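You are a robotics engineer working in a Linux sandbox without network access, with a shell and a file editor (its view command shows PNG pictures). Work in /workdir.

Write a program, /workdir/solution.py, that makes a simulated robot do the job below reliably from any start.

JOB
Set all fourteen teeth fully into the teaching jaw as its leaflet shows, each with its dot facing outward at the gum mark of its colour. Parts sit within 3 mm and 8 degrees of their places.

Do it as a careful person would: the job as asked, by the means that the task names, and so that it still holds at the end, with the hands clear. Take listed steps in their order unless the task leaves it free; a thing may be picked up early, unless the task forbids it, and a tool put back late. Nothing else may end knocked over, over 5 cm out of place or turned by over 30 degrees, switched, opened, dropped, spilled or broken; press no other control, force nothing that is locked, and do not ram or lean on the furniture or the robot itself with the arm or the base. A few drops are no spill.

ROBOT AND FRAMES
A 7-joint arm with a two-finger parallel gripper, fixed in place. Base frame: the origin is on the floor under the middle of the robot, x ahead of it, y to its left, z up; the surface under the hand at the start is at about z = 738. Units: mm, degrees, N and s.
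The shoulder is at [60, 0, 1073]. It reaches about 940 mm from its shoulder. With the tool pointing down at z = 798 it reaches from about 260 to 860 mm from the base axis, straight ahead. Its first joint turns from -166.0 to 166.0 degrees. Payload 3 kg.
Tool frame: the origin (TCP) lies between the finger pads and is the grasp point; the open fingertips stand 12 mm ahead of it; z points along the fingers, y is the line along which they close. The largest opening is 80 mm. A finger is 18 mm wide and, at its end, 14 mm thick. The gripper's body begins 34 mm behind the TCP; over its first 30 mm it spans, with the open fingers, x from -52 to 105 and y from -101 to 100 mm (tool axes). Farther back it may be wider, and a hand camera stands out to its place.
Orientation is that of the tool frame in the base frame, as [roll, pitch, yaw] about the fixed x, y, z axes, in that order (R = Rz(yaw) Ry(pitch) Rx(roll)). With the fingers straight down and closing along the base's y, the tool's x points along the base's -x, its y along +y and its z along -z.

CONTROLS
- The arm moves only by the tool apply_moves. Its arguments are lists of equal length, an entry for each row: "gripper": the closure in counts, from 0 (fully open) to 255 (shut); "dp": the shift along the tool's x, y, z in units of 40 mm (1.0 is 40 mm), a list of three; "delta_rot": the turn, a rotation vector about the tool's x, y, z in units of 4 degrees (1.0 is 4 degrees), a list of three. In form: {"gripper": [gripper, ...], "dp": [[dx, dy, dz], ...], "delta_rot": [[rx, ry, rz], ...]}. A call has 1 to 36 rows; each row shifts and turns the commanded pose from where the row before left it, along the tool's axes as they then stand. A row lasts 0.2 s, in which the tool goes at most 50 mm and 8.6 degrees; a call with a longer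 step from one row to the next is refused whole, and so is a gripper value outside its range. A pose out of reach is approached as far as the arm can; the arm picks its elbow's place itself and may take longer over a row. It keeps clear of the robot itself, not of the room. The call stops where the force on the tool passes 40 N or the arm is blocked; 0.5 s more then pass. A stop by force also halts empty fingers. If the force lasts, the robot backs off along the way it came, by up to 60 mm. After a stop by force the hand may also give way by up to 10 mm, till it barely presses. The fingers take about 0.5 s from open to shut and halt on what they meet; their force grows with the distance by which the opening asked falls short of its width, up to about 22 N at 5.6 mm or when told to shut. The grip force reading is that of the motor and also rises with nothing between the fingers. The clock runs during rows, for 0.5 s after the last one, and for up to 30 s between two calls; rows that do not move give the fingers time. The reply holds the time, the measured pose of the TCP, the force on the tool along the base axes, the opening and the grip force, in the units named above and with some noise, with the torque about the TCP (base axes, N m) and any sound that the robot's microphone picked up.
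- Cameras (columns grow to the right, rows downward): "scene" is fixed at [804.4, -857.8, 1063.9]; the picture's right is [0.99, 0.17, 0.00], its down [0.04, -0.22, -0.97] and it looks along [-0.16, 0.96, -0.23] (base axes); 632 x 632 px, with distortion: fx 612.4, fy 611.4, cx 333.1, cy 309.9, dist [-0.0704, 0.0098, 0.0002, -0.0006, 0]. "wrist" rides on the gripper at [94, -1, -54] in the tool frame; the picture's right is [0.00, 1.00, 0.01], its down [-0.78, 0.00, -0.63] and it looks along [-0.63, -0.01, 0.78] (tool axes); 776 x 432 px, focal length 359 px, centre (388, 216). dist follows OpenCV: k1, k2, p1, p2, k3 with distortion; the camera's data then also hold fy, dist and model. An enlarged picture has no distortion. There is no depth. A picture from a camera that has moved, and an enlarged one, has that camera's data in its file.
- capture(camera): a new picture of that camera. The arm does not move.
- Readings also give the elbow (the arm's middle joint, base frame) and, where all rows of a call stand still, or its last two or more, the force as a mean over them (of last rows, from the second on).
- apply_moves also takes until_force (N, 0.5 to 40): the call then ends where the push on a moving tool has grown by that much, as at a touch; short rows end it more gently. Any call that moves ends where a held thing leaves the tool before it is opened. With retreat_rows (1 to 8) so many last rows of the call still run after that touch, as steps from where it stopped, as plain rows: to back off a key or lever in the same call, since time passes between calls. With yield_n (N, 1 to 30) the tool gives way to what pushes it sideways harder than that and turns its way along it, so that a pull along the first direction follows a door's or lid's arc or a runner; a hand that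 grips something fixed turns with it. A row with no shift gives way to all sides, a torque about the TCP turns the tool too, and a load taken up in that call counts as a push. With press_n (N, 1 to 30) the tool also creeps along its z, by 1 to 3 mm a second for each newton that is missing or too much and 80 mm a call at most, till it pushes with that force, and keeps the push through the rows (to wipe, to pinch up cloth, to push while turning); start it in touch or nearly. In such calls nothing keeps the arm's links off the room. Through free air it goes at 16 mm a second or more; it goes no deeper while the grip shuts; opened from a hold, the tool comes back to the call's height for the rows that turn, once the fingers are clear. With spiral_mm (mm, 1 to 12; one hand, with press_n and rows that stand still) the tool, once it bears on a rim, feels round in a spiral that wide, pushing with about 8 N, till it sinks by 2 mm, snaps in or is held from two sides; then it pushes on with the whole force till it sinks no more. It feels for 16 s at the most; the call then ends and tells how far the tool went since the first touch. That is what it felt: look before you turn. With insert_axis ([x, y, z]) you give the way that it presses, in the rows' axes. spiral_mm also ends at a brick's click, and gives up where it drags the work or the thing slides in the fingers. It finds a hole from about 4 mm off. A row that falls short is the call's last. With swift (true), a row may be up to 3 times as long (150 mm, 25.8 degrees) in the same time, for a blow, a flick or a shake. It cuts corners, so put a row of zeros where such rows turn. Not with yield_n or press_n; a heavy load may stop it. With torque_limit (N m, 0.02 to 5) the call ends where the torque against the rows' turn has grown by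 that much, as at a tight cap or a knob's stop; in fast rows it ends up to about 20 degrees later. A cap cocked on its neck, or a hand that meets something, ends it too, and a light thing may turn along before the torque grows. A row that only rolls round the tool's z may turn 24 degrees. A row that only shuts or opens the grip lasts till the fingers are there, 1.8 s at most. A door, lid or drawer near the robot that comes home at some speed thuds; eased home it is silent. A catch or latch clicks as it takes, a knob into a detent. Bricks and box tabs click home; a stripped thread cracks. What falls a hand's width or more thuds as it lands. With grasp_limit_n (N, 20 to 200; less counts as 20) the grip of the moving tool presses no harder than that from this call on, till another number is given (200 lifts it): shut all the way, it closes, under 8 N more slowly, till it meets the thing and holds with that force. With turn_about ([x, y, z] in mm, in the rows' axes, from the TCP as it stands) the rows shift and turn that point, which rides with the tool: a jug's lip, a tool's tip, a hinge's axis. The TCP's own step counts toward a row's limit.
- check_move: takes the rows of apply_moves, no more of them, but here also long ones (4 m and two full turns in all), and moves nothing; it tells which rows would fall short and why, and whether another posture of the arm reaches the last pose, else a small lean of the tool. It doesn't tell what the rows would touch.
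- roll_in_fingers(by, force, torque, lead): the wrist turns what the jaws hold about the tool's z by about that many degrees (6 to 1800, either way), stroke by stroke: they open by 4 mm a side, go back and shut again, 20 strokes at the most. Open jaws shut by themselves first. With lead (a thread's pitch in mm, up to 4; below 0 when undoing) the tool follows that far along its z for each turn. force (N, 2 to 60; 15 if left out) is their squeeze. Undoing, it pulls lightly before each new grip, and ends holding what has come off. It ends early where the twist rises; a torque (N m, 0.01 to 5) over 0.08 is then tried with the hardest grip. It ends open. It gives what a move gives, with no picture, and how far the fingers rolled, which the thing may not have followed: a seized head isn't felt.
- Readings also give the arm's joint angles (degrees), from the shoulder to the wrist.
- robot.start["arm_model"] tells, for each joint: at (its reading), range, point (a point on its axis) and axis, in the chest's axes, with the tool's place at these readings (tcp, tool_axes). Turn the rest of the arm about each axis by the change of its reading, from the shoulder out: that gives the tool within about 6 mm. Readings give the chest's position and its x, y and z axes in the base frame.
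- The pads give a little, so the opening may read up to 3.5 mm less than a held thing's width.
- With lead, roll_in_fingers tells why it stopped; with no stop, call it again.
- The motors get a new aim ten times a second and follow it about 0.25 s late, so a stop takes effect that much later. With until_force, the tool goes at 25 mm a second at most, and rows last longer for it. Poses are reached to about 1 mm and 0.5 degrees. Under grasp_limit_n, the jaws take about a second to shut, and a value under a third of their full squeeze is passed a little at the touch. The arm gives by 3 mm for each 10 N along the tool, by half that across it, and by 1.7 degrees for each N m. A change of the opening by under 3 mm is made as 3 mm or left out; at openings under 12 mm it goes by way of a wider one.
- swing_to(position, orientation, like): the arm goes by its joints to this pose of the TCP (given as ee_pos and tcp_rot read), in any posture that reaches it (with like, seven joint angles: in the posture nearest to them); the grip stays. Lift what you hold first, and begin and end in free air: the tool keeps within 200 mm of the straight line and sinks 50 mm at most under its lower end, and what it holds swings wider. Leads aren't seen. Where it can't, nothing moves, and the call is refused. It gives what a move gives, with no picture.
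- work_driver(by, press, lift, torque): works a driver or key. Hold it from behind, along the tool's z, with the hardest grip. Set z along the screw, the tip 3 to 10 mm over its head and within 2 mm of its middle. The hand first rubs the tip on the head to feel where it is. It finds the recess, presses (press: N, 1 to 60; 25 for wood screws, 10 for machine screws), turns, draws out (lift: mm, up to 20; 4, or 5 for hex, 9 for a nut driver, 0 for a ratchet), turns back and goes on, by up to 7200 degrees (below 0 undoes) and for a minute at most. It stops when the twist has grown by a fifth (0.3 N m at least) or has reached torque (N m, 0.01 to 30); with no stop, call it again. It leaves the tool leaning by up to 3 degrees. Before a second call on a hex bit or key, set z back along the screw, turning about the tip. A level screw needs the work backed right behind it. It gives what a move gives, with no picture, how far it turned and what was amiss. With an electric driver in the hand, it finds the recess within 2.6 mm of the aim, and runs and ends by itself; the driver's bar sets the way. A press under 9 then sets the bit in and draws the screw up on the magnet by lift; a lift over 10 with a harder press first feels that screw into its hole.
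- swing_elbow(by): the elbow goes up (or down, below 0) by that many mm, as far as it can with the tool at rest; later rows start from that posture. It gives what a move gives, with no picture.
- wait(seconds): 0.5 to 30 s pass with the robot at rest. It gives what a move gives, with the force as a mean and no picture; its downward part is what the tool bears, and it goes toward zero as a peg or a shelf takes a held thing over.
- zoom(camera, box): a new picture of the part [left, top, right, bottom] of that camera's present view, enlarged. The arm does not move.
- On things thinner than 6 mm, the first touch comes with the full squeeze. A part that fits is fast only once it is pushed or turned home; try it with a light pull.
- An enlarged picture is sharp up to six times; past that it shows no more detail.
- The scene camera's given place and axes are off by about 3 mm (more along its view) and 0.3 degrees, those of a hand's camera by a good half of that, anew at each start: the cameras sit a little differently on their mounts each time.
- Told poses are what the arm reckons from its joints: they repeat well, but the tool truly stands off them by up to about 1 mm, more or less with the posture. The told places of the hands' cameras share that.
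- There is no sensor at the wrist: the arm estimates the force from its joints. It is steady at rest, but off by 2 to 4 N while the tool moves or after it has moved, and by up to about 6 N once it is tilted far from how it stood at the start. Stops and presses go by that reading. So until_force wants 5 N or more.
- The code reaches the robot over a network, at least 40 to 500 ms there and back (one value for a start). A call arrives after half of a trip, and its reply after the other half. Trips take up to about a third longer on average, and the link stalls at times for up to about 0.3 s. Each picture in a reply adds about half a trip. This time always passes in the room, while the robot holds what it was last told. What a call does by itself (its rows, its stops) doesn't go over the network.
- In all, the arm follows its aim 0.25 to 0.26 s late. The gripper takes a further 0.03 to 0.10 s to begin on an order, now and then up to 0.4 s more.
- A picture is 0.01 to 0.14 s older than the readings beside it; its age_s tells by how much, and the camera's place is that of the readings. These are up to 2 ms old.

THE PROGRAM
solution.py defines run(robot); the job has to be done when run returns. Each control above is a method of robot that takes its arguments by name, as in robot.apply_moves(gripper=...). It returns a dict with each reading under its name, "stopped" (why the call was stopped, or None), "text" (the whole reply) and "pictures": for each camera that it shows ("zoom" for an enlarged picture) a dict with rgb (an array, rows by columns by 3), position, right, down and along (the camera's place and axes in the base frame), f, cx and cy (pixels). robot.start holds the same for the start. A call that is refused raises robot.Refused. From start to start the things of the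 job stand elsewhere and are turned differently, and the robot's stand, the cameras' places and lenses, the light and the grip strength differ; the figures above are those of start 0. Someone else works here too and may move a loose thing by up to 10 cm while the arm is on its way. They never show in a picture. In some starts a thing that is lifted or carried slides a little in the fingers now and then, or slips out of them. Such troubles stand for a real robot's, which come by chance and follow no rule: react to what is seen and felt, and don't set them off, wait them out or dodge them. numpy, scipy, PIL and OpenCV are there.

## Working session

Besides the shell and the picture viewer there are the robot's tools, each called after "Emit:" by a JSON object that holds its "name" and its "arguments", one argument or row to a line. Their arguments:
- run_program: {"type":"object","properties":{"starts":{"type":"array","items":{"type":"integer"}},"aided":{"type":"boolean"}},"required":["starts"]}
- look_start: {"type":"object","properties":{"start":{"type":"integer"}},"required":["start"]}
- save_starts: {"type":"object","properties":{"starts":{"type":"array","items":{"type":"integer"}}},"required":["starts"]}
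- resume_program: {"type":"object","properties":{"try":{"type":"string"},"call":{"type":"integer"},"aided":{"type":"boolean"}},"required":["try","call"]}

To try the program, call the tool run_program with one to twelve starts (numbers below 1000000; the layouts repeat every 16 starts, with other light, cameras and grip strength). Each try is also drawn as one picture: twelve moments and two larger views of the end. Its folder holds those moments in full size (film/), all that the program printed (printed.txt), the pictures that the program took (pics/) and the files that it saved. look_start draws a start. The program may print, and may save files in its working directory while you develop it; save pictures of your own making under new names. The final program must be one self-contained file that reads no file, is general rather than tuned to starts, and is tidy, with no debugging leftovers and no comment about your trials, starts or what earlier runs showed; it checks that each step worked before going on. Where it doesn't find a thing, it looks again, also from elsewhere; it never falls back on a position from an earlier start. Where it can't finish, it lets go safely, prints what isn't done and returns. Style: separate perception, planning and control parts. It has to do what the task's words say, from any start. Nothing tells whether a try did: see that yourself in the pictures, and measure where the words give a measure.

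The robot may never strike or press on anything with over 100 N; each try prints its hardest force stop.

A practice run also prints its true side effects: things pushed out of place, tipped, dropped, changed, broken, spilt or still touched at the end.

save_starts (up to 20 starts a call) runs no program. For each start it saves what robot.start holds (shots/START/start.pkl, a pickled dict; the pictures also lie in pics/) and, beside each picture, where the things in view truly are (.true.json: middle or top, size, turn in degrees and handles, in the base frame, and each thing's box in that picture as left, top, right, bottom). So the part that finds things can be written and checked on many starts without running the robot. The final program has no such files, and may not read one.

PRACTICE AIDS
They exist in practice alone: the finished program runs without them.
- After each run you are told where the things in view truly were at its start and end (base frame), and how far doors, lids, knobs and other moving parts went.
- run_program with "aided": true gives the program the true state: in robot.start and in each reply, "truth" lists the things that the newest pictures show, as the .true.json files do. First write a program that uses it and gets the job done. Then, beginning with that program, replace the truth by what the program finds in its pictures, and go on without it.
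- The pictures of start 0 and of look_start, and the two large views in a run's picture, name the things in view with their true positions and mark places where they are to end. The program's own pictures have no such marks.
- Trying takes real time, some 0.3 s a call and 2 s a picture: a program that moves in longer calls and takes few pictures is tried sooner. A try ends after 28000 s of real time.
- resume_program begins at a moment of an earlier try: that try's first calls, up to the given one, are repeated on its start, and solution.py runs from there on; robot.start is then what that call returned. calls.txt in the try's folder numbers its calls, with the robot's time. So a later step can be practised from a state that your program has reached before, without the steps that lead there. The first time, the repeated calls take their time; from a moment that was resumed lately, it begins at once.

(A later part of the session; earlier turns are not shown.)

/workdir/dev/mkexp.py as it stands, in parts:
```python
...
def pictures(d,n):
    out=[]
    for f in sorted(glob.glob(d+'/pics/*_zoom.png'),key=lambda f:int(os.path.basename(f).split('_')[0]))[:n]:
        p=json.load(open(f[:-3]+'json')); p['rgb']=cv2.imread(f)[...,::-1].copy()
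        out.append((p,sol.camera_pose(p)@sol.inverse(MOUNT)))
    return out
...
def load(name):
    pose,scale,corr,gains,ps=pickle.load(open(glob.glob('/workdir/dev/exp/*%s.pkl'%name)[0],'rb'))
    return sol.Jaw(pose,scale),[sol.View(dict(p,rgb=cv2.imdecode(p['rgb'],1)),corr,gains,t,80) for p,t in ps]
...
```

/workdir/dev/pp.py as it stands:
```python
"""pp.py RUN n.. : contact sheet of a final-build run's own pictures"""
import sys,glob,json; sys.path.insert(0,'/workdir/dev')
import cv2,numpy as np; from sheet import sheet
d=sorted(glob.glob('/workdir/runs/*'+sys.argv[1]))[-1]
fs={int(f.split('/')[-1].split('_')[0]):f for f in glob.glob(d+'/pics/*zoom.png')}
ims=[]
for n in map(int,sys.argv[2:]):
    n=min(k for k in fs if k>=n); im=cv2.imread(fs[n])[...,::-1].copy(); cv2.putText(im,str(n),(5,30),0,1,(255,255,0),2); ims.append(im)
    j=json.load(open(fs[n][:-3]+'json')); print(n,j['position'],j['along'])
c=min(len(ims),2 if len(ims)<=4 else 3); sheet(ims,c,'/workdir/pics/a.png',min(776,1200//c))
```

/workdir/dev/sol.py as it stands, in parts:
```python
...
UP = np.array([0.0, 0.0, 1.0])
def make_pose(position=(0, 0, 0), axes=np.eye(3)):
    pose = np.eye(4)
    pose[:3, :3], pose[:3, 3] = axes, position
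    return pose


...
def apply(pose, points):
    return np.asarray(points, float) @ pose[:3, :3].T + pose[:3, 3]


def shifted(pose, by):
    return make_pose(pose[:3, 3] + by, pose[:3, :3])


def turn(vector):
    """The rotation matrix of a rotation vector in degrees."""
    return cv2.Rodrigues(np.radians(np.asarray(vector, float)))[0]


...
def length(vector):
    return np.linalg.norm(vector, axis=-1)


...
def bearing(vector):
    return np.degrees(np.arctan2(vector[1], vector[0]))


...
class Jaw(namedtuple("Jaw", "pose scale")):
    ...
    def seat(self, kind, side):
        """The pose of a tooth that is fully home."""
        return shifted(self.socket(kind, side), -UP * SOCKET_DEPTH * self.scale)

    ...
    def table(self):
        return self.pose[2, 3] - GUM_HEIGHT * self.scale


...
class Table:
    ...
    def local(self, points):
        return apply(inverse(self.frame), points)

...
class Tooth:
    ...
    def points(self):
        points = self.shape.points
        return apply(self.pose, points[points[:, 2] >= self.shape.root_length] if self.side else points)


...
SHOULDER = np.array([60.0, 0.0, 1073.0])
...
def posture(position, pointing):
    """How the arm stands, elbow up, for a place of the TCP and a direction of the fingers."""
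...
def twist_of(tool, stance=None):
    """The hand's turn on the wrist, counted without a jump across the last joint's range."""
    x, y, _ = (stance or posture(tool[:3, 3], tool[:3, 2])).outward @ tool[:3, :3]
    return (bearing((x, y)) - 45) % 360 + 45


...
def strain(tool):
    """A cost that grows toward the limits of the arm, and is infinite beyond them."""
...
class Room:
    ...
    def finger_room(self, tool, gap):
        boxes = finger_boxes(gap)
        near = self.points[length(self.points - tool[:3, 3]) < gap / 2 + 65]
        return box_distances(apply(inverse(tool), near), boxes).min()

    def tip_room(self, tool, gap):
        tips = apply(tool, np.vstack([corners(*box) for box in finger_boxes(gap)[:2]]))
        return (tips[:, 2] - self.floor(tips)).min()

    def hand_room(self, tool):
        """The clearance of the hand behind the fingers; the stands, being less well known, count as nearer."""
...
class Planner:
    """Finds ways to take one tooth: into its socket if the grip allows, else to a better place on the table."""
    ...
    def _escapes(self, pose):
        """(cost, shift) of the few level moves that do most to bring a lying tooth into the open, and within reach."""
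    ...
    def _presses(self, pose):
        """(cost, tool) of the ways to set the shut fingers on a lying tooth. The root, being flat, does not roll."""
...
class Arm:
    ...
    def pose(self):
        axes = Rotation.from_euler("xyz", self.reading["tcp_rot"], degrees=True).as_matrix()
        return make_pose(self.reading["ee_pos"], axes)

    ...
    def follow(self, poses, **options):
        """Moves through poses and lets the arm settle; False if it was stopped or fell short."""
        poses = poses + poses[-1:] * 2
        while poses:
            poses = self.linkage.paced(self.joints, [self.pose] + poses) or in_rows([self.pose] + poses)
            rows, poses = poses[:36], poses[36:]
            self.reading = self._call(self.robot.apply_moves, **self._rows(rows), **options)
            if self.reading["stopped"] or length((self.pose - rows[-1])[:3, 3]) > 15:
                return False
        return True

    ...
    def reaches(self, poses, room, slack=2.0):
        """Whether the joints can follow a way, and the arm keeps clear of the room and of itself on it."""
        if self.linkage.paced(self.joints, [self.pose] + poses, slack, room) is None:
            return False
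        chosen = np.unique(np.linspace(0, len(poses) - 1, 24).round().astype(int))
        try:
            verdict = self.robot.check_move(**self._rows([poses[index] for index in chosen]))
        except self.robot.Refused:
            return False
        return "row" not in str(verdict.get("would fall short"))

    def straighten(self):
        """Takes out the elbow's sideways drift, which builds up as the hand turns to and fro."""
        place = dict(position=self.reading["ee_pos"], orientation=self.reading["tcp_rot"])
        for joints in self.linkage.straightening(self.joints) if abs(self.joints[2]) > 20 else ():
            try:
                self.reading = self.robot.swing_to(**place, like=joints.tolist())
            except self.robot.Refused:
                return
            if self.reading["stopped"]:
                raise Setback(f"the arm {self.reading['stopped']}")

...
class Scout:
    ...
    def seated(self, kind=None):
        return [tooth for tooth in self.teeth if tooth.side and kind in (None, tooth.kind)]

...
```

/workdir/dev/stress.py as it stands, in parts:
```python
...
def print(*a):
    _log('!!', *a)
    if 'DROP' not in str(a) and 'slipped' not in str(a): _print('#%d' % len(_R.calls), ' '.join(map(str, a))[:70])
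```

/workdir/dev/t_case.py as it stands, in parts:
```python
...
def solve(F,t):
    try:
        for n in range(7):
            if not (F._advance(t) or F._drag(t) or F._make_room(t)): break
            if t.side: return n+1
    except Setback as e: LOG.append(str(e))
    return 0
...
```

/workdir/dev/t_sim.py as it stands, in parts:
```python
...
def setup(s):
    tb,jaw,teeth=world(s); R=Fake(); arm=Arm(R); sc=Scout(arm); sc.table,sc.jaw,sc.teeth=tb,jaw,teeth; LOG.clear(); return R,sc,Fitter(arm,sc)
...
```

View /workdir/pics/a.png

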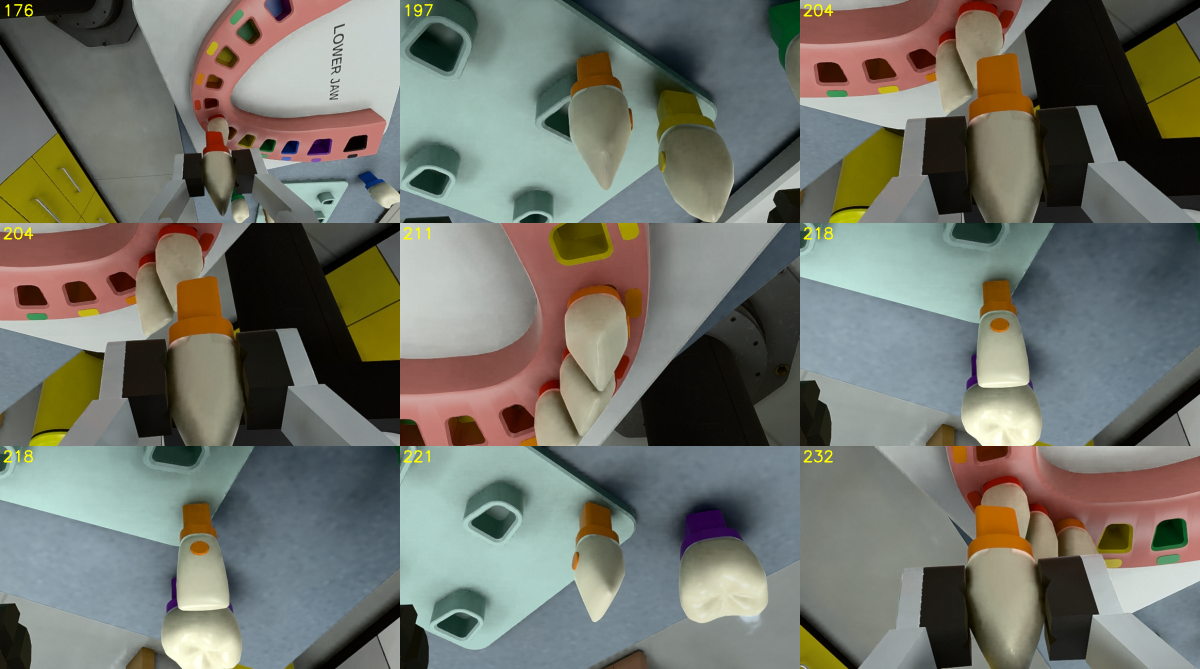

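View /workdir/pics/b.png

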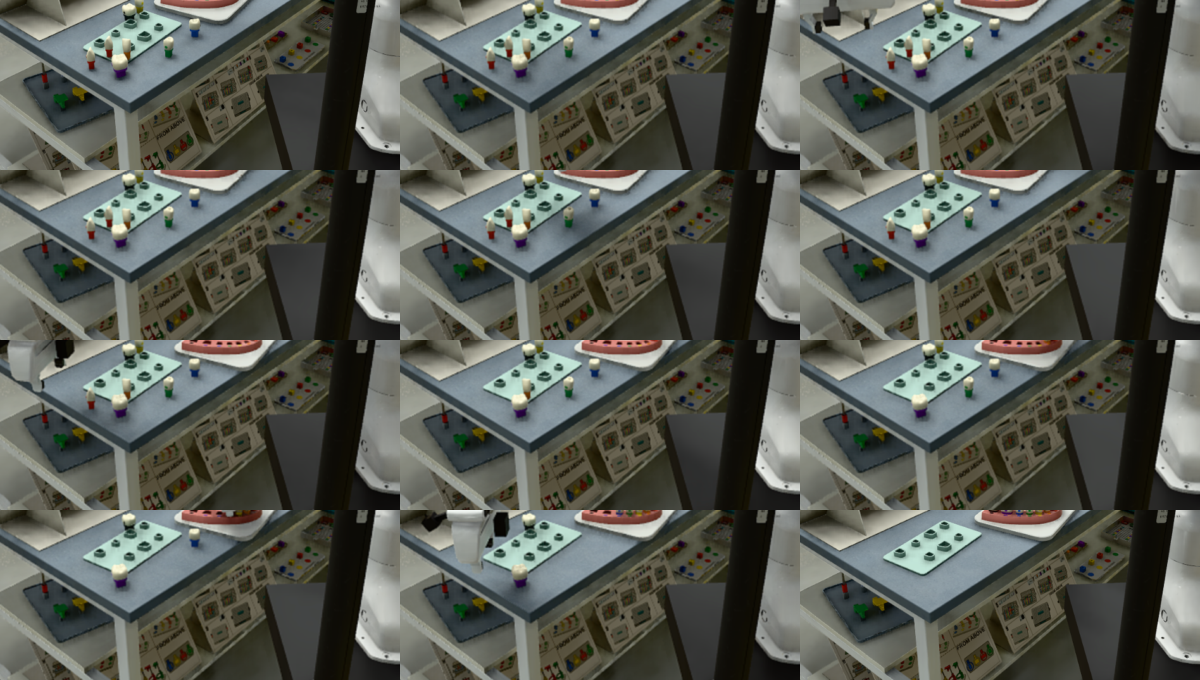

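```bash
cd /workdir && awk '$2>135 && $2<290' runs/024_start6004/calls.txt | tr '\n' ';' | sed 's/apply_moves/m/g; s/check_move/c/g; s/zoom/Z/g; s/swing_to/s/g; s/ s / /g' | cut -c1-2500; echo; ls runs/024_start6004/pics | grep png | tr '\n' ' ' | sed 's/_zoom.png//g'
```

```text
84 142.1 c;85 147.1 m;86 147.1 Z;87 147.3 c;88 150.5 m;89 150.5 Z;90 151.6 c;91 151.9 c;92 156.3 m;93 156.4 Z;94 158.0 m;95 160.7 m;96 162.3 m;97 162.5 c;98 168.5 m;99 168.5 Z;100 170.3 m;101 172.6 m;102 174.2 m;103 175.8 m;104 175.9 c;105 182.5 m;106 182.6 Z;107 182.8 c;108 185.9 m;109 186.0 Z;110 186.7 c;111 186.9 c;112 193.8 m;113 193.9 Z;114 195.5 m;115 198.2 m;116 199.7 m;117 199.9 c;118 207.3 m;119 207.3 Z;120 207.8 Z;121 208.1 c;122 212.7 m;123 212.7 Z;124 213.2 c;125 217.7 m;126 217.8 Z;127 219.4 m;128 221.8 m;129 225.0 m;130 227.0 m;131 228.9 m;132 229.0 Z;133 229.2 c;134 236.0 m;135 236.1 Z;136 236.2 c;137 239.6 m;138 239.7 Z;139 240.3 c;140 240.7 c;141 243.4 m;142 243.5 Z;143 245.3 m;144 248.0 m;145 249.6 m;146 249.9 c;147 257.7 m;148 261.9 m;149 261.9 Z;150 262.5 Z;151 263.7 m;152 266.1 m;153 269.3 m;154 271.3 m;155 273.5 m;156 273.5 Z;157 273.8 c;158 277.1 m;159 278.4 s;160 279.6 s;161 280.9 s;162 280.9 Z;163 281.1 c;164 284.7 m;165 284.7 Z;166 285.5 c;167 285.6 c;168 288.0 m;169 288.0 Z;170 289.7 m;

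000_scene.png 000_wrist.png 002 003 008 013 018 020 024 028 031 035 041 045 048 052 058 061 065 068 072 075 079 082 086 092 099 103 107 111 118 127 130 135 142 143 146 149 156 160 163 167 175 176 183 190 193 197 204 205 211 218 221 225 232 233 239 244 247 251 258 259 265 270 274 278 284 285 292 295 298 302 308 309 316 322 329 333 339 340 347 350 353 357 363 364 371 374 377 381 388 389 395 398 401 406 412 413 419 424 427 431 437 438 445 451 454 458 464 465 472 475 478 482 488 489 496 499 505 508 511 
```

```bash
cd /workdir && awk '$2>380 && $2<640' runs/024_start6001/calls.txt | tr '\n' ';' | sed 's/apply_moves/m/g; s/check_move/c/g; s/zoom/Z/g; s/swing_to/s/g; s/ s / /g' | cut -c1-2500; echo; python - <<'E'
import glob,json
for f in sorted(glob.glob('/workdir/runs/024_start6001/pics/*zoom.json'),key=lambda f:int(f.split('/')[-1].split('_')[0])):
    n=int(f.split('/')[-1].split('_')[0])
    if 200<n<400: j=json.load(open(f)); print(n,[round(x) for x in j['position']],round(j['f']),end='; ')
E
```

```text
200 381.9 m;201 385.3 m;202 387.5 m;203 389.7 m;204 390.0 Z;205 390.6 c;206 397.8 m;207 398.0 Z;208 398.5 c;209 401.3 m;210 401.5 Z;211 403.0 c;212 403.8 c;213 406.8 m;214 407.0 Z;215 409.2 m;216 412.2 m;217 414.0 m;218 414.3 c;219 416.0 m;220 417.6 m;221 419.4 m;222 419.8 c;223 424.9 m;224 426.3 s;225 428.0 s;226 428.2 Z;227 428.8 c;228 432.6 m;229 432.9 Z;230 433.4 c;231 436.8 m;232 437.1 Z;233 437.5 c;234 440.9 m;235 441.2 Z;236 441.6 c;237 444.8 m;238 445.1 Z;239 457.0 c;240 460.0 m;241 460.2 Z;242 460.7 c;243 462.7 m;244 462.9 Z;245 474.8 c;246 481.4 m;247 482.6 s;248 484.0 s;249 484.3 Z;250 484.8 c;251 488.5 m;252 488.8 Z;253 489.7 c;254 490.1 c;255 493.9 m;256 494.2 Z;257 496.1 m;258 498.9 m;259 500.7 m;260 501.1 c;261 506.9 m;262 507.1 Z;263 509.1 m;264 511.7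 m;265 513.3 m;266 515.1 m;267 515.5 c;268 522.2 m;269 523.6 s;270 525.2 s;271 525.5 Z;272 526.0 c;273 528.0 m;274 528.2 Z;275 539.6 c;276 543.8 m;277 544.1 Z;278 544.6 c;279 547.3 m;280 547.6 Z;281 548.5 c;282 548.8 c;283 554.0 m;284 554.3 Z;285 556.2 m;286 558.8 m;287 560.6 m;288 560.9 c;289 564.7 m;290 565.0 Z;291 567.0 m;292 569.6 m;293 571.2 m;294 573.0 m;295 573.4 c;296 578.1 m;297 578.4 Z;298 578.9 c;299 580.8 m;300 581.1 Z;301 593.0 c;302 601.0 m;303 602.5 m;304 603.9 s;305 605.4 s;306 605.6 Z;307 606.1 c;308 609.3 m;309 609.5 Z;310 610.0 c;311 613.0 m;312 613.3 Z;313 613.8 c;314 616.8 m;315 617.0 Z;316 617.5 c;317 620.9 m;318 621.1 Z;319 621.5 c;320 624.1 m;321 624.4 Z;322 624.9 c;323 631.8 m;324 632.0 Z;325 632.5 c;326 635.5 m;327 635.7 Z;328 636.2 c;329 639.1 m;330 639.4 Z;331 639.8 c;

205 [477, 390, 912] 798; 206 [477, 390, 912] 366; 212 [476, 390, 952] 1164; 217 [463, 573, 912] 1016; 220 [338, 698, 912] 958; 224 [329, 456, 871] 820; 231 [456, 268, 895] 793; 232 [456, 268, 895] 366; 239 [456, 270, 934] 1105; 242 [915, 169, 911] 983; 245 [877, 326, 940] 947; 249 [868, 212, 874] 836; 262 [415, 173, 969] 366; 265 [529, 378, 956] 366; 269 [522, 183, 957] 366; 272 [680, 64, 956] 366; 275 [865, 123, 957] 366; 279 [915, 122, 892] 1006; 282 [942, 124, 892] 988; 287 [681, 274, 911] 1018; 291 [726, 103, 908] 1010; 295 [729, 248, 852] 790; 301 [287, 388, 824] 773; 311 [917, 126, 890] 1001; 314 [942, 127, 890] 991; 318 [903, 359, 928] 979; 321 [915, 200, 903] 962; 325 [726, 228, 841] 775; 331 [536, 98, 823] 779; 339 [916, 124, 891] 1007; 342 [943, 126, 891] 990; 349 [109, 685, 957] 366; 352 [233, 582, 956] 366; 355 [356, 480, 957] 366; 358 [480, 379, 956] 366; 361 [638, 252, 993] 366; 364 [726, 175, 957] 366; 367 [920, -158, 957] 366; 371 [928, 7, 956] 366; 374 [805, 108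, 957] 366; 377 [683, 210, 956] 366; 382 [559, 313, 957] 366; 385 [436, 414, 956] 366; 389 [916, 122, 893] 1013; 392 [943, 125, 891] 987; 398 [-1, 590, 958] 366; 
```

```bash
cd /workdir && python dev/pp.py 024_start6001 242 249 272 275 279 282
```

```text
242 [915.2, 169.0, 911.4] [-0.5809, 0.0974, -0.8082]
249 [868.0, 211.5, 873.6] [-0.5247, 0.2594, -0.8108]
272 [679.6, 64.3, 956.3] [0.1392, 0.5703, -0.8095]
275 [864.7, 123.2, 956.6] [-0.3832, 0.4463, -0.8087]
279 [915.0, 122.2, 892.0] [0.2269, 0.6872, -0.6902]
282 [941.8, 124.3, 891.5] [0.1576, 0.6539, -0.7401]
```

View /workdir/pics/a.png

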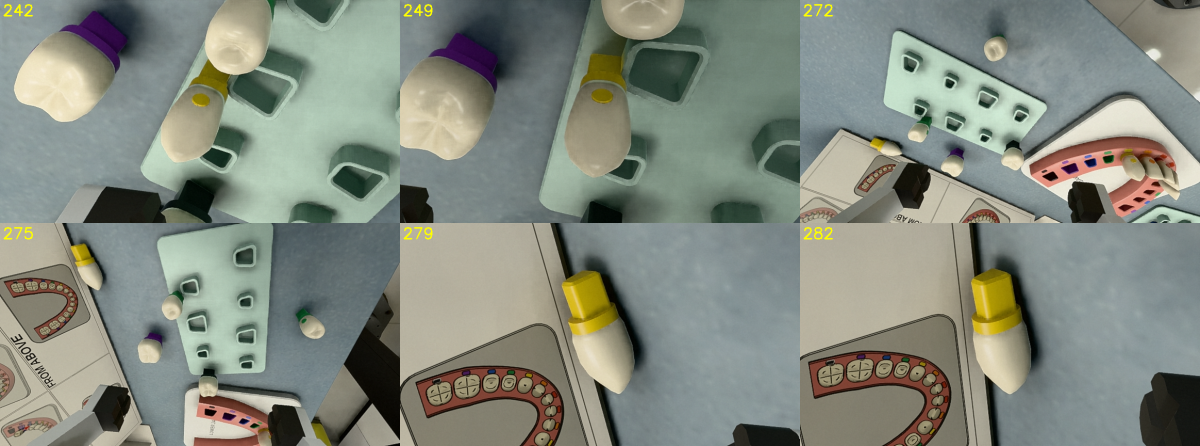

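```bash
cd /workdir && cat dev/t_far.py; ls dev/world*.pkl; cat src/p7_room.py
```

```text
import sys; sys.path.insert(0,'/workdir/dev')
from t_case import *
for a in ('015_start1002:163','010_start10:136','016_start2010:363','015_start1002:195') if len(sys.argv)<2 else ():
    try: R,sc,F,t=case(a)
    except Exception as e: print(a,e); continue
    print(a,solve(F,t),*LOG[:2],sep='\n    ',flush=True)
for x,y,b in ((956,-106,-50),(956,-106,-10),(950,-100,80),(950,-100,170),(965,-110,-40),(935,-90,80),(930,-180,40),(940,-200,200)) if len(sys.argv)>1 else ():
    R,sc,F,t=case('015_start1002:163'); t.pose=turned(t.pose,turn(UP*(b-bearing(t.pose[:3,2]))),t.middle); t.pose=shifted(t.pose,np.r_[(x,y)-t.middle[:2],0])
    print((x,y,b),length(t.middle-SHOULDER).round(),solve(F,t),*LOG[:3],sep=' | ',flush=True)
dev/world0.pkl
dev/world10.pkl
dev/world11.pkl
dev/world12.pkl
dev/world13.pkl
dev/world14.pkl
dev/world15.pkl
dev/world2.pkl
dev/world3.pkl
dev/world4.pkl
dev/world5.pkl
dev/world6.pkl
dev/world7.pkl
dev/world8.pkl
dev/world9.pkl
# =============================================================================================
# Planning: reach and clearance
# =============================================================================================

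SHOULDER = np.array([60.0, 0.0, 1073.0])
UPPER_ARM, FOREARM, WRIST_BACK, WRIST_SIDE, STRETCH = 326.6, 392.8, 207.0, 88.0, 715.0
TWIST_RANGE = (70.0, 380.0)
ROW_STEP, JOINT_STEP = (45.0, 8.3), 11.0

Posture = namedtuple("Posture", "wrist outward stretch bend")

# The hand behind the fingers as rounded boxes in the tool frame: low, high, radius.
HAND = (((-21, -102, -60), (21, 102, -34), 0), ((-30, -102, -112), (30, 102, -60), 0),
        ((-52, -17, -86), (-30, 17, -43), 0), ((30, -6, -100), (80, 6, -65), 0),
        ((89, -8, -65), (89, 8, -65), 19), ((-26, -80, -132), (26, 80, -132), 20),
        ((0, 0, -250), (0, 0, -165), 58))

# The forearm as balls: their places from the wrist along the fifth and the sixth axis, and their radii.
FOREARM_BALLS = np.array([(0, 0), (0, 85), (-80, 85), (-170, 50), (-230, 0)])
FOREARM_RADII = np.array([58, 62, 45, 55, 62])


def down(heading):
    """The axes of a tool that points straight down, with its camera toward a heading."""
    return np.stack([towards(heading), towards(heading - 90), -UP], 1)


def posture(position, pointing):
    """How the arm stands, elbow up, for a place of the TCP and a direction of the fingers."""
    knuckle = position - WRIST_BACK * pointing - SHOULDER
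    radial = forearm = unit(knuckle * (1, 1, 0))
    across = np.eye(3) - np.outer(pointing, pointing)
    for _ in range(3):
        outward = unit(across @ (forearm + (0.3 + max(-2 * forearm @ across @ radial, 0)) * radial))
        wrist = knuckle - WRIST_SIDE * outward
        stretch, line = length(wrist), unit(wrist)
        cosine = min((stretch ** 2 + FOREARM ** 2 - UPPER_ARM ** 2) / (2 * stretch * FOREARM), 1.0)
        forearm = cosine * line - np.sqrt(1 - cosine ** 2) * unit(UP - line[2] * line)
    return Posture(SHOULDER + wrist, outward, stretch, np.degrees(np.arctan2(forearm @ outward, forearm @ pointing)))


def twist_of(tool, stance=None):
    """The hand's turn on the wrist, counted without a jump across the last joint's range."""
    x, y, _ = (stance or posture(tool[:3, 3], tool[:3, 2])).outward @ tool[:3, :3]
    return (bearing((x, y)) - 45) % 360 + 45


def twisted_tool(position, pointing, twist):
    x = turn(-pointing * twist) @ posture(position, pointing).outward
    return make_pose(position, np.stack([x, np.cross(pointing, x), pointing], 1))


def strain(tool):
    """A cost that grows toward the limits of the arm, and is infinite beyond them."""
    stance = posture(tool[:3, 3], tool[:3, 2])
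    twist = twist_of(tool, stance)
    spare = np.array([(STRETCH - stance.stretch) / 30, (stance.stretch - 190) / 40, (stance.bend + 20) / 10,
                      (twist - TWIST_RANGE[0]) / 20, (TWIST_RANGE[1] - twist) / 20, (length(tool[:2, 3]) - 310) / 40])
    return np.inf if spare.min() < 0 else 15 * np.sum(np.maximum(1 - np.r_[spare, stance.bend / 25], 0) ** 2)


class Linkage:
    """The arm's joints. Along a way the robot turns them as little as it can, so their course can be foretold."""

    def __init__(self, start):
        model, chest = start["arm_model"], make_pose(start["chest position"], np.transpose(start["chest axes"]))
        self.axes, self.pivots = unit(model["axis"] @ chest[:3, :3].T), apply(chest, model["point"])
        self.at, self.tool = np.array(model["at"]), chest @ make_pose(model["tcp"], np.transpose(model["tool_axes"]))
        # The wide margin of the fifth joint keeps the wrist from turning over.
        self.low, self.high = np.transpose(model["range"]) + np.outer((1, -1), (9, 6, 9, 4, 41, 9, 7))

    def _chain(self, joints):
        frame, axes, pivots = np.eye(4), [], []
        for axis, pivot, angle in zip(self.axes, self.pivots, joints - self.at):
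            axes.append(frame[:3, :3] @ axis)
            pivots.append(apply(frame, pivot))
            frame = frame @ turned(np.eye(4), turn(axis * angle), pivot)
        return frame @ self.tool, axes, pivots

    def forward(self, joints):
        """The tool's pose, and how it changes with each joint."""
        tool, axes, pivots = self._chain(joints)
        return tool, np.c_[np.radians(np.cross(axes, tool[:3, 3] - pivots)), axes].T

    def forearm(self, joints):
        _, axes, pivots = self._chain(joints)
        return pivots[5] + FOREARM_BALLS @ axes[4:6]

    def solve(self, joints, goal, free=1):
        for _ in range(3):
            tool, jacobian = self.forward(joints)
            miss = np.r_[goal[:3, 3] - tool[:3, 3], turn_vector(goal[:3, :3] @ tool[:3, :3].T)]
            joints = joints + np.linalg.pinv(jacobian * free) @ miss
        return joints

    def excess(self, joints, room=None):
        """By how much each joint is nearer to its end than it should be, and the forearm to the things of a room."""
        crowding = (26 - room.forearm_room(self.forearm(joints))) / 3 if room else 0
        return np.maximum(np.r_[np.maximum(self.low - joints, joints - self.high), crowding], 0)

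    def paced(self, joints, poses, slack=2.5, room=None):
        """A way, without its start, in rows that suit every joint; None if one would whirl or the excess would grow."""
        rows, least = poses[:1], self.excess(joints, room)
        for pose in in_rows(poses):
            before, joints = joints, self.solve(joints, pose)
            haste, excess = np.abs(joints - before).max() / JOINT_STEP, self.excess(joints, room)
            least = np.minimum(least, excess)
            if haste > 4 or (excess > least + slack).any():
                return None
            rows += even_steps(rows[-1], pose, *ROW_STEP, max(haste, 1))
        return rows[1:]

    def straightening(self, joints):
        """Postures, a little apart and all with the tool where it is, that bring the elbow upright."""
        tool, postures = self.forward(joints)[0], []
        for third in np.linspace(joints[2], 0, int(abs(joints[2]) / 3) + 2)[1:]:
            before, joints = joints, self.solve(np.r_[joints[:2], third, joints[3:]], tool, np.arange(7) != 2)
            if (self.excess(joints) > self.excess(before)).any() or np.abs(joints - before).max() > JOINT_STEP:
                break
            postures.append(joints)
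        return postures[::-6][::-1]


def in_rows(poses):
    """A way, without its start, in steps that one row can make."""
    return [pose for a, b in zip(poses, poses[1:]) for pose in even_steps(a, b, *ROW_STEP)]


def box_points(low, high, step):
    return np.array(list(itertools.product(*(np.linspace(a, b, int(np.ceil((b - a) / step)) + 1)
                                             for a, b in zip(low, high)))))


def box_distances(points, boxes):
    """For each box, its least distance from some points."""
    low, high = (np.array([box[end] for box in boxes], float)[:, None] for end in (0, 1))
    beyond = np.maximum(low - points, points - high)
    return (length(np.maximum(beyond, 0)) + np.minimum(beyond.max(2), 0)).min(1, initial=1e3)


def rim_points(half, z):
    points = box_points((-half[0], -half[1], z), (half[0], half[1], z), 5)
    return points[(np.abs(points[:, :2]) > np.subtract(half, 0.1)).any(1)]


def gum_points():
    top, flank = (ndimage.zoom(gum_sections(grown), (5, 4, 1), order=1) for grown in (0, GUM_BULGE))
    wall = np.vstack([flank[:, 0], flank[:, -1], flank[0], flank[-1]])
    return np.vstack([top.reshape(-1, 3)] + [wall - UP * depth for depth in (2, 9, 16)])


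GUM_POINTS = gum_points()
CUP_POINTS = np.array([RACK_CUP_RADIUS * share * towards(angle) + UP * (RACK_HEIGHT - depth)
                       for share, depth, step in ((0.4, 0, 90), (1, 0, 30), (1, 6, 45))
                       for angle in range(0, 360, step)])
HAND_POINTS, HAND_RADII = map(np.concatenate, zip(*(
    (points := box_points(low, high, 52), np.full(len(points), radius)) for low, high, radius in HAND)))


class Room:
    """All that the hand has to keep clear of: the table, the stands, the jaw, the racks and some teeth."""

    def __init__(self, table, jaw, teeth):
        self.table, self.jaw, self.teeth = table, jaw, teeth
        scale, clouds = jaw.scale, [jaw.place(GUM_POINTS)]
        base = shifted(jaw.pose, -UP * GUM_HEIGHT * scale)
        self.slabs = [(base, np.multiply(PLATE_HALF, scale), PLATE_HEIGHT * scale)]
        for rack in table.racks:
            thickness = RACK_HEIGHT if rack.overturned else RACK_PLATE
            self.slabs.append((rack.pose, np.multiply(RACK_HALF, scale), thickness * scale))
            clouds += [apply(rack.pose, (CUP_POINTS + cup) * scale) for cup in RACK_CUPS]
        clouds += [apply(pose, rim_points(half, height)) for pose, half, height in self.slabs]
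        self.points = np.vstack(clouds + [tooth.points[::2] for tooth in teeth])

    def floor(self, points):
        """The height of the table, or of the plate that lies on it, under some points."""
        heights = [height * (np.abs((points - pose[:3, 3]) @ pose[:3, :2]) < half).all(-1)
                   for pose, half, height in self.slabs]
        return self.table.z + np.max(heights, 0)

    def finger_room(self, tool, gap):
        boxes = finger_boxes(gap)
        near = self.points[length(self.points - tool[:3, 3]) < gap / 2 + 65]
        return box_distances(apply(inverse(tool), near), boxes).min()

    def tip_room(self, tool, gap):
        tips = apply(tool, np.vstack([corners(*box) for box in finger_boxes(gap)[:2]]))
        return (tips[:, 2] - self.floor(tips)).min()

    def hand_room(self, tool):
        """The clearance of the hand behind the fingers; the stands, being less well known, count as nearer."""
        points = np.vstack([apply(tool, HAND_POINTS), posture(tool[:3, 3], tool[:3, 2]).wrist])
        radii = np.r_[HAND_RADII, 72]
        room = (np.minimum(points[:, 2] - self.floor(points), self.table.stand_distance(points) - 5) - radii).min()
        if room > 0:
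            near = apply(inverse(tool), self.points[self.points[:, 2] > (points[:, 2] - radii).min() - 25])
            near = near[(near[:, 2] < -10) & (np.abs(near[:, :2]) < 135).all(1)]
            room = min(room, (box_distances(near, HAND) - [radius for _, _, radius in HAND]).min())
        return room

    def forearm_room(self, balls):
        things = length(balls[:, None] - self.points[::3]).min(1)
        gaps = things, balls[:, 2] - self.floor(balls), self.table.stand_distance(balls) + 8
        return (np.min(gaps, 0) - FOREARM_RADII).min()

    def cost(self, tool, gap, snug=False):
        """How awkward a pose is, infinite if it can't be taken. Snug fingers may graze seated teeth."""
        cost = strain(tool)
        for room, least, ample, weight in ((lambda: self.tip_room(tool, gap), 1.0, 2.0, 2),
                                           (lambda: self.hand_room(tool), 3.0, 15.0, 30),
                                           (lambda: self.finger_room(tool, gap) + 2.5 * snug, 1.2, 5.0, 30)):
            if cost < np.inf:
                spare = (room() - least) / (ample - least)
                cost += np.inf if spare < 0 else weight * max(1 - spare, 0) ** 2
        return cost

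    def passable(self, tool, gap, load=None, margin=12.0):
        """Whether the hand, and the points of a load in the tool frame, pass a pose with room to spare."""
        if posture(tool[:3, 3], tool[:3, 2]).stretch > STRETCH + 2 or self.hand_room(tool) < margin / 2:
            return False
        if load is not None:
            points = apply(tool, load)
            under = self.points[length((self.points - points.mean(0))[:, :2]) < 25 + margin]
            if points[:, 2].min() < under[:, 2].max(initial=self.floor(points).max()) + margin / 2:
                return False
        return min(self.tip_room(tool, gap), self.finger_room(tool, gap)) > margin

    def hides(self, eye, point):
        """Whether something stands in the line of sight."""
        way, offsets = unit(eye - point), self.points - point
        along = offsets @ way
        return ((along > 12) & (length(offsets - along[:, None] * way) < 6)).any()


def cheapest(options, extra_cost, limit=np.inf):
    """Yields (cost, item) for (base cost, item) options, cheapest first, working out as few extra costs as it can."""
    heap = [(cost, index, False, item) for index, (cost, item) in enumerate(options)]
    heapq.heapify(heap)
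    while heap and heap[0][0] < limit:
        cost, index, complete, item = heapq.heappop(heap)
        if complete:
            yield cost, item
        else:
            heapq.heappush(heap, (cost + extra_cost(item), index, True, item))


# =============================================================================================
# Planning: routes and viewpoints
# =============================================================================================

LEVELS = (70, 95, 120, 145, 180)


def between(start, goal, step=35.0):
    """Poses along a straight line, turning the way that the wrist can; the start is left out."""
    twists = twist_of(start), twist_of(goal)
    sweep = abs(twists[1] - twists[0]) + angle_between(start[:3, 2], goal[:3, 2])
    count = int(np.ceil(max(length(goal[:3, 3] - start[:3, 3]) / step, sweep / 7.5, 1)))
    mixes = [(start + (goal - start) * t, np.interp(t, (0, 1), twists)) for t in np.arange(1, count) / count]
    return [twisted_tool(mix[:3, 3], unit(mix[:3, 2]), twist) for mix, twist in mixes] + [goal]


def lowered(room, poses, start, goal, gap, load):
    """A way that takes a load no higher than the things under it call for."""
    def least_height(pose):
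        height = pose[2, 3]
        while (height > room.table.z + LEVELS[0] + 5
               and room.passable(shifted(pose, UP * (height - 10 - pose[2, 3])), gap, load, 16)):
            height -= 10
        return height

    needed = ndimage.maximum_filter1d([start[2, 3] + 20, *map(least_height, poses), goal[2, 3]], 3)[1:-1]
    order = np.arange(len(poses))
    heights = (needed - 12 * np.abs(order[:, None] - order)).max(1)
    return [shifted(pose, UP * min(height - pose[2, 3], 0)) for pose, height in zip(poses, heights)]


def route(room, start, goal, gap, load=None):
    """Poses that lead up from the start, across and down to the goal, as low as is safe; None if there is no way."""
    table = room.table
    front = -table.frame[:3, 1]

    def drawn_back(pose, distance):
        x, y, _ = table.local(pose[:3, 3])
        return shifted(pose, front * max(y + distance - np.interp(x, table.xs, table.feet), 0))

    for margin, distance, height in itertools.product((12, 5), (0, 90, 140, 190), LEVELS):
        over = [shifted(pose, UP * max(table.z + height - pose[2, 3], 0)) for pose in (start, goal)]
        stops = [over[0], drawn_back(over[0], distance), drawn_back(over[1], distance), over[1]]
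        for turning in (None, 1, 2):
            way = list(stops)
            if turning:
                way.insert(2, make_pose(stops[turning][:3, 3], stops[3 - turning][:3, :3]))
            across = [pose for a, b in zip(way, way[1:]) if not np.allclose(a, b) for pose in between(a, b, 25)]
            if all(room.passable(pose, gap, load, margin) for pose in across[:-1]):
                across = over[:1] + across if load is None else lowered(room, over[:1] + across, start, goal, gap, load)
                return between(start, across[0]) + across[1:] + between(across[-1], goal)
    return None


Camera = namedtuple("Camera", "mount half_view")


def viewpoints(room, camera, start, target, heading, distance, radius=32.0):
    """Yields tool poses from which the hand camera sees a target, preferring to look from a heading."""
    outward, twist = unit((target - SHOULDER) * (1, 1, 0)), twist_of(start)
    options = []
    choices = itertools.product(range(-160, 181, 20), (47, 36, 58, 24), (0, 18, 34), (0, 25, -25))
    for swing, slope, lean, skew in choices:
        axes = least_turn(-UP, np.tan(np.radians(lean)) * outward - UP) @ down(heading + swing + skew)
        eye = target + distance * unit(np.tan(np.radians(slope)) * towards(heading + swing) + UP)
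        cost = abs(swing) / 2 + (slope - 47) ** 2 / 15 + lean / 4 + abs(skew) / 5
        options.append((cost, make_pose(eye - axes @ camera.mount[:3, 3], axes)))

    def extra_cost(tool):
        x, y, z = apply(inverse(tool @ camera.mount), target)
        if z < 0 or ((np.abs([x, y]) + radius) / z > camera.half_view).any():
            return np.inf
        cost, eye = strain(tool), apply(tool, camera.mount[:3, 3])
        if cost == np.inf or not room.table.in_sight(eye, target) or not room.passable(tool, 80, margin=20):
            return np.inf
        return cost + 25 * room.hides(eye, target - UP * 10) + abs(twist_of(tool) - twist) / 20

    return (tool for _, tool in cheapest(options, extra_cost))


def jaw_viewpoints(room, camera, heading, pitch):
    """Yields tool poses of one orientation in which the camera aims at the jaw, the nearest first."""
    axes = down(heading) @ turn((0, pitch, 0))
    for distance in range(190, 400, 30):
        tool = make_pose(room.jaw.pose[:3, 3] - axes @ apply(camera.mount, UP * distance), axes)
        if tool[2, 3] > room.table.z + 115 and strain(tool) < np.inf and room.passable(tool, 80, margin=30):
            yield tool


def hover_over(room, tool, rise):
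    """A tool pose raised by at least so much, and till the fingers can open fully."""
    tool = shifted(tool, UP * rise)
    while min(room.finger_room(tool, gap) for gap in (0, 40, 80)) < 9:
        tool = shifted(tool, UP * 4)
    return tool
```

```bash
cd /workdir && export OMP_NUM_THREADS=1; cat dev/mkworld.py; python dev/mkworld.py 023_start5009; ls dev/world1.pkl; sed -n '/^class Table/,$p' src/p5_table.py
```

```text
import sys; sys.path.insert(0,'dev')
from rec import *
from sol import *
class A: pass
for name in sys.argv[1:]:
    r=Rec(name); sc=Scout(A()); sc.jaw,sc.table,sc.surveys=r.jaw,r.table(),1; sc.shapes={k:ToothShape(k,r.jaw.scale) for k in KINDS}
    n=int(re.search(r'#(\d+) find_teeth',r.log)[1]); sc._update_teeth([r.view(p) for p in [p for p in r.pics if p<=n][-14:]])
    tr=[t for p in r.pics if p<=n for t in r.truth(p)]
    sc.teeth=[t for t in sc.teeth if min(length(t.middle-x['centre']) for x in tr if t.kind.name in x['name'])<12]
    print(name,len(sc.teeth),np.array([min(length(t.middle-x['centre']) for x in tr if t.kind.name in x['name']) for t in sc.teeth]))
    pickle.dump((sc.table,sc.jaw,sorted([(KINDS.index(t.kind),t.pose) for t in sc.teeth],key=lambda x:x[0])),open('dev/world%d.pkl'%(int(name.split('start')[1])%16),'wb'))
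023_start5009 14 [1.5 1.7 1.3 1.2 1.3 0.3 1.2 0.6 1.8 1.6 1.  1.3 0.6 1.2]
dev/world1.pkl
class Table:
    """The work strip. Its frame lies under the jaw, with x along the table and y toward the stands."""

    def __init__(self, views, jaw):
        self.z, self.scale = jaw.table, jaw.scale
        maps = surfaces(views, jaw)
        self.frame = table_frame(views, maps, jaw)
        self.xs, self.ys = np.arange(-640, 641, MAP_CELL), np.arange(-340, 341, MAP_CELL)
        self.grid = plane_grid(self.frame, self.xs, self.ys)
        bare, card, _ = cv2.split(mosaic(views, maps, self.grid))
        vacant = ~self._under(jaw.pose, PLATE_HALF)
        self.racks = [*self._find_racks(views, maps, vacant, False), *self._find_racks(views, maps, vacant, True)]
        for rack in self.racks:
            vacant &= ~self._under(rack.pose, RACK_HALF)
        self.feet = self._find_feet(bare, card * vacant)
        self.top = self._find_top((bare > 0.5) & (self.ys[:, None] < self.feet))
        inside, outside = (ndimage.distance_transform_edt(cells, MAP_CELL) for cells in (self.top, ~self.top))
        self.to_edge = inside - outside

    def _under(self, pose, half):
        """The cells that a rectangle covers, with a little to spare."""
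        return (np.abs(apply(inverse(pose), self.grid)[..., :2]) < np.multiply(half, self.scale) + 4).all(-1)

    def _find_feet(self, bare, card):
        """For each x, the y at which the bare table gives way to the card of a stand."""
        _, pieces, stats, _ = cv2.connectedComponentsWithStats(np.uint8(card > 0.25))
        card = card * (stats[:, cv2.CC_STAT_WIDTH] * MAP_CELL > 150)[pieces]
        bare, card = (ndimage.uniform_filter(a, (4, 9)) for a in (bare, card))
        beyond = np.roll(ndimage.uniform_filter1d(card, 20, axis=0), -12, 0)
        onset = (np.roll(card, -3, 0) - np.roll(card, 3, 0)) * (0.15 + np.roll(bare, 5, 0)) * beyond
        onset[self.ys < 60] = 0
        feet, found = self.ys[onset.argmax(0)], onset.max(0) > 0.15
        if found.sum() < 60:
            return np.full(len(self.xs), self.ys[-1])
        found &= feet < np.median(feet[found]) + 80
        feet = ndimage.median_filter(feet[found], 51, mode="mirror") - 3.0
        return ndimage.minimum_filter1d(np.interp(self.xs, self.xs[found], feet), 15)

    def _find_top(self, bare):
        """The table's top: the hull of the bare parts, continued under the stands."""
        pieces, count = ndimage.label(ndimage.binary_opening(bare, np.ones((7, 7))))
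        sizes = ndimage.sum(bare, pieces, np.arange(count + 1)) * (np.arange(count + 1) > 0)
        rows, columns = np.nonzero((sizes > 0.1 * sizes.max())[pieces])
        widths = np.bincount(rows, minlength=len(self.ys))
        front = np.argmax(widths > 0.45 * widths.max())
        depths = np.bincount(columns[rows >= front], minlength=len(self.xs))
        left, right = np.nonzero(depths > 25)[0][[0, -1]]
        top = np.zeros(bare.shape, bool)
        top[front:, max(left, 1):min(right, len(self.xs) - 1)] = True
        return top

    def _best_outline(self, inflow):
        """(share, pose) of the rack-sized rectangle that is lighter inside along the greatest share of its outline."""
        rectangle = corners((-RACK_HALF[0], -RACK_HALF[1], 0), (*RACK_HALF, 0)) * self.scale / MAP_CELL
        half, matches = int(62 * self.scale), []
        for yaw in range(180):
            template = np.zeros((2 * half + 1,) * 2, np.float32)
            fill_hull(template, (rectangle @ turn(UP * yaw).T)[:, :2] + half, 0.5 / np.ptp(rectangle, axis=0).sum())
            _, share, _, (u, v) = cv2.minMaxLoc(cv2.matchTemplate(inflow, template, cv2.TM_CCORR))
            matches.append((share, make_pose(self.grid[v + half, u + half], self.frame[:3, :3] @ turn(UP * yaw))))
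        return max(matches, key=lambda match: match[0])

    def _find_racks(self, views, maps, vacant, overturned):
        """Yields the racks that lie one way up. The cups show as dark spots; an overturned rack shows none."""
        level = UP * (RACK_HEIGHT if overturned else RACK_PLATE) * self.scale
        bare, _, light = cv2.split(mosaic(views, maps, self.grid + level))
        slope = np.dstack(np.gradient(ndimage.gaussian_filter(light, 1)))
        slope *= (vacant * (ndimage.maximum_filter(bare, 13) > 0.5) / np.hypot(length(slope), 0.05))[..., None]
        inflow = -np.gradient(slope[..., 0], axis=0) - np.gradient(slope[..., 1], axis=1)
        for _ in range(2):
            share, pose = self._best_outline(inflow)
            inflow[self._under(pose, RACK_HALF)] = 0
            local = apply(inverse(pose), self.grid) / self.scale
            spots = [np.median([light[length(local - way * cup) < 14].std() for cup in RACK_CUPS]) for way in (1, -1)]
            if share + max(spots) > 0.7 and (max(spots) < 0.12) == overturned:
                yield Rack(pose @ make_pose(axes=turn(UP * 180 * np.argmax(spots))), overturned)

    def local(self, points):
        return apply(inverse(self.frame), points)

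    def edge_distance(self, points):
        """How far points lie inside the table's edges."""
        cells = np.round((self.local(points)[..., :2] - (self.xs[0], self.ys[0])) / MAP_CELL).astype(int)
        return self.to_edge[np.clip(cells[..., 1], 0, len(self.ys) - 1), np.clip(cells[..., 0], 0, len(self.xs) - 1)]

    def stand_distance(self, points):
        """How far points lie from the room that a stand fills, whichever way round it faces."""
        x, y, z = np.moveaxis(self.local(points), -1, 0)
        before = np.interp(x, self.xs, self.feet) - y
        slopes = np.minimum(0.87 * (before + 0.577 * np.maximum(z - 5, 0)), 0.95 * (before + 10 + 0.32 * z))
        overhang = np.maximum(0.87 * (before + 198 - 0.577 * z), before + 33)
        return np.maximum(np.minimum(slopes, overhang), z - 287)

    def in_sight(self, eye, point):
        return self.stand_distance(np.linspace(point, eye, 12)[3:]).min() > 0

    def in_strip(self, point):
        return self.edge_distance(point) > -20 and self.stand_distance(np.r_[point[:2], self.z]) > -50

    def middle_line(self, x):
        front = self.ys[self.top.any(1).argmax()]
        return apply(self.frame, (x, 0.56 * front + 0.44 * np.median(self.feet), 0))
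```

```bash
cd /workdir && export OMP_NUM_THREADS=1; cat > dev/t_foot.py <<'E'
"""t_foot.py S:kind:x:dir:roll[:gap] ..  : tooth lying against the stand's foot"""
import sys; sys.path.insert(0,'/workdir/dev')
from t_case import *
def foot(s,k,x,d,roll,gap=3):
    R,sc,F=setup(s); i=2*k; t=sc.teeth[i]
    for o in sc.teeth[:i]: o.side=-1 if sc.seated(o.kind) else 1; o.pose=sc.jaw.seat(o.kind,o.side)
    tb=sc.table; ax=tb.frame[:3,:3]@turn(UP*(d))@turn((0,83,0))@turn(UP*roll)
    p=apply(tb.frame,(x,0,0)); q=make_pose(p-ax@t.shape.middle,ax); loc=tb.local(apply(q,t.shape.points))
    t.pose=shifted(q,-UP*loc[:,2].min()+tb.frame[:3,1]*((np.interp(loc[:,0],tb.xs,tb.feet)-loc[:,1]).min()+gap))
    sc.teeth=[o for o in sc.teeth if o is t or cKDTree(o.points[:,:2]).query(t.points[:,:2])[0].min()>2]
    return R,sc,F,t
if __name__=='__main__':
  for a in sys.argv[1:]:
    R,sc,F,t=foot(*map(int,a.split(':'))); t0=time.time(); m=t.middle
    print(a,m,length(m-SHOULDER).round(),solve(F,t),'%.0fs'%(time.time()-t0),*LOG[:4],sep=' | ',flush=True)
E
python - <<'E'
import sys; sys.path.insert(0,'dev')
from t_foot import *
R,sc,F=setup(1); print(sc.jaw.pose[:3,3],sc.table.z, sc.table.local((916,277,748)), np.interp(sc.table.local((916,277,748))[0],sc.table.xs,sc.table.feet), bearing(sc.table.frame[:3,0]))
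x=int(sc.table.local((916,277,748))[0])
for d in (0,180):
    R,sc,F,t=foot(1,2,x,d,180); print(t.middle, bearing(t.pose[:3,2]))
    room=sc.room(t); P=Planner(room,t)
    print('escapes',[(round(c),s) for c,s in P._escapes(t.pose)][:6])
    pr=list(P._presses(t.pose)); st=np.array([posture(T[:3,3],T[:3,2]).stretch for c,T in pr]); print(len(pr),np.sort(st)[:12])
    for i in np.argsort(st)[:10]:
        c,T=pr[i]; print(c,st[i].round(),strain(T),twist_of(T).round(),room.tip_room(T,0).round(1),room.hand_room(T).round(1),room.finger_room(T,0).round(1))
E
```

```text
[549. 336. 772.] 739.7638000000001 [320. 189.   8.] 203.0 -39.58899896472033
[920. 283. 749.] -39.58899896472033
escapes [(27, array([-35., -20.,   0.])), (27, array([-28., -28.,   0.])), (30, array([-20., -35.,   0.])), (32, array([-39., -10.,   0.])), (33, array([-20., -20.,   0.])), (33, array([-14., -24.,   0.]))]
681 [713. 714. 715. 715. 717. 717. 718. 718. 720. 720. 721. 722.]
20.0 713.0 12.951243703721884 280.0 12.7 -38.6 1000.0
20.0 714.0 16.539305586364595 81.0 12.7 -8.9 1000.0
20.0 715.0 inf 63.0 12.7 -8.4 1000.0
17.5 715.0 inf 401.0 12.7 -0.8 1000.0
17.5 717.0 inf 299.0 12.7 -36.3 1000.0
15.5 717.0 inf 283.0 12.7 -45.4 1000.0
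17.5 718.0 inf 63.0 12.7 -3.2 1000.0
17.5 718.0 inf 362.0 12.7 -6.3 1000.0
17.5 720.0 inf 326.0 12.7 -30.8 1000.0
20.0 720.0 inf 310.0 12.7 -28.5 1000.0
[920. 283. 749.] 140.41100103527967
escapes [(26, array([-28., -28.,   0.])), (27, array([-35., -20.,   0.])), (29, array([-20., -35.,   0.])), (32, array([-39., -10.,   0.])), (33, array([-20., -20.,   0.])), (33, array([-14., -24.,   0.]))]
681 [718. 719. 719. 720. 720. 722. 722. 722. 722. 722. 722. 722.]
45.0 718.0 inf 285.0 19.3 -35.3 1000.0
45.0 719.0 inf 76.0 19.3 -4.2 1000.0
45.0 719.0 inf 56.0 19.3 -3.2 1000.0
42.5 720.0 inf 398.0 19.3 0.4 1000.0
42.5 720.0 inf 330.0 19.3 -16.8 1000.0
42.5 722.0 inf 304.0 19.3 -34.3 1000.0
45.0 722.0 inf 315.0 19.3 -14.1 1000.0
40.5 722.0 inf 55.0 19.3 -3.2 1000.0
40.5 722.0 inf 290.0 19.3 -42.0 1000.0
38.0 722.0 inf 329.0 19.3 -22.8 1000.0
```

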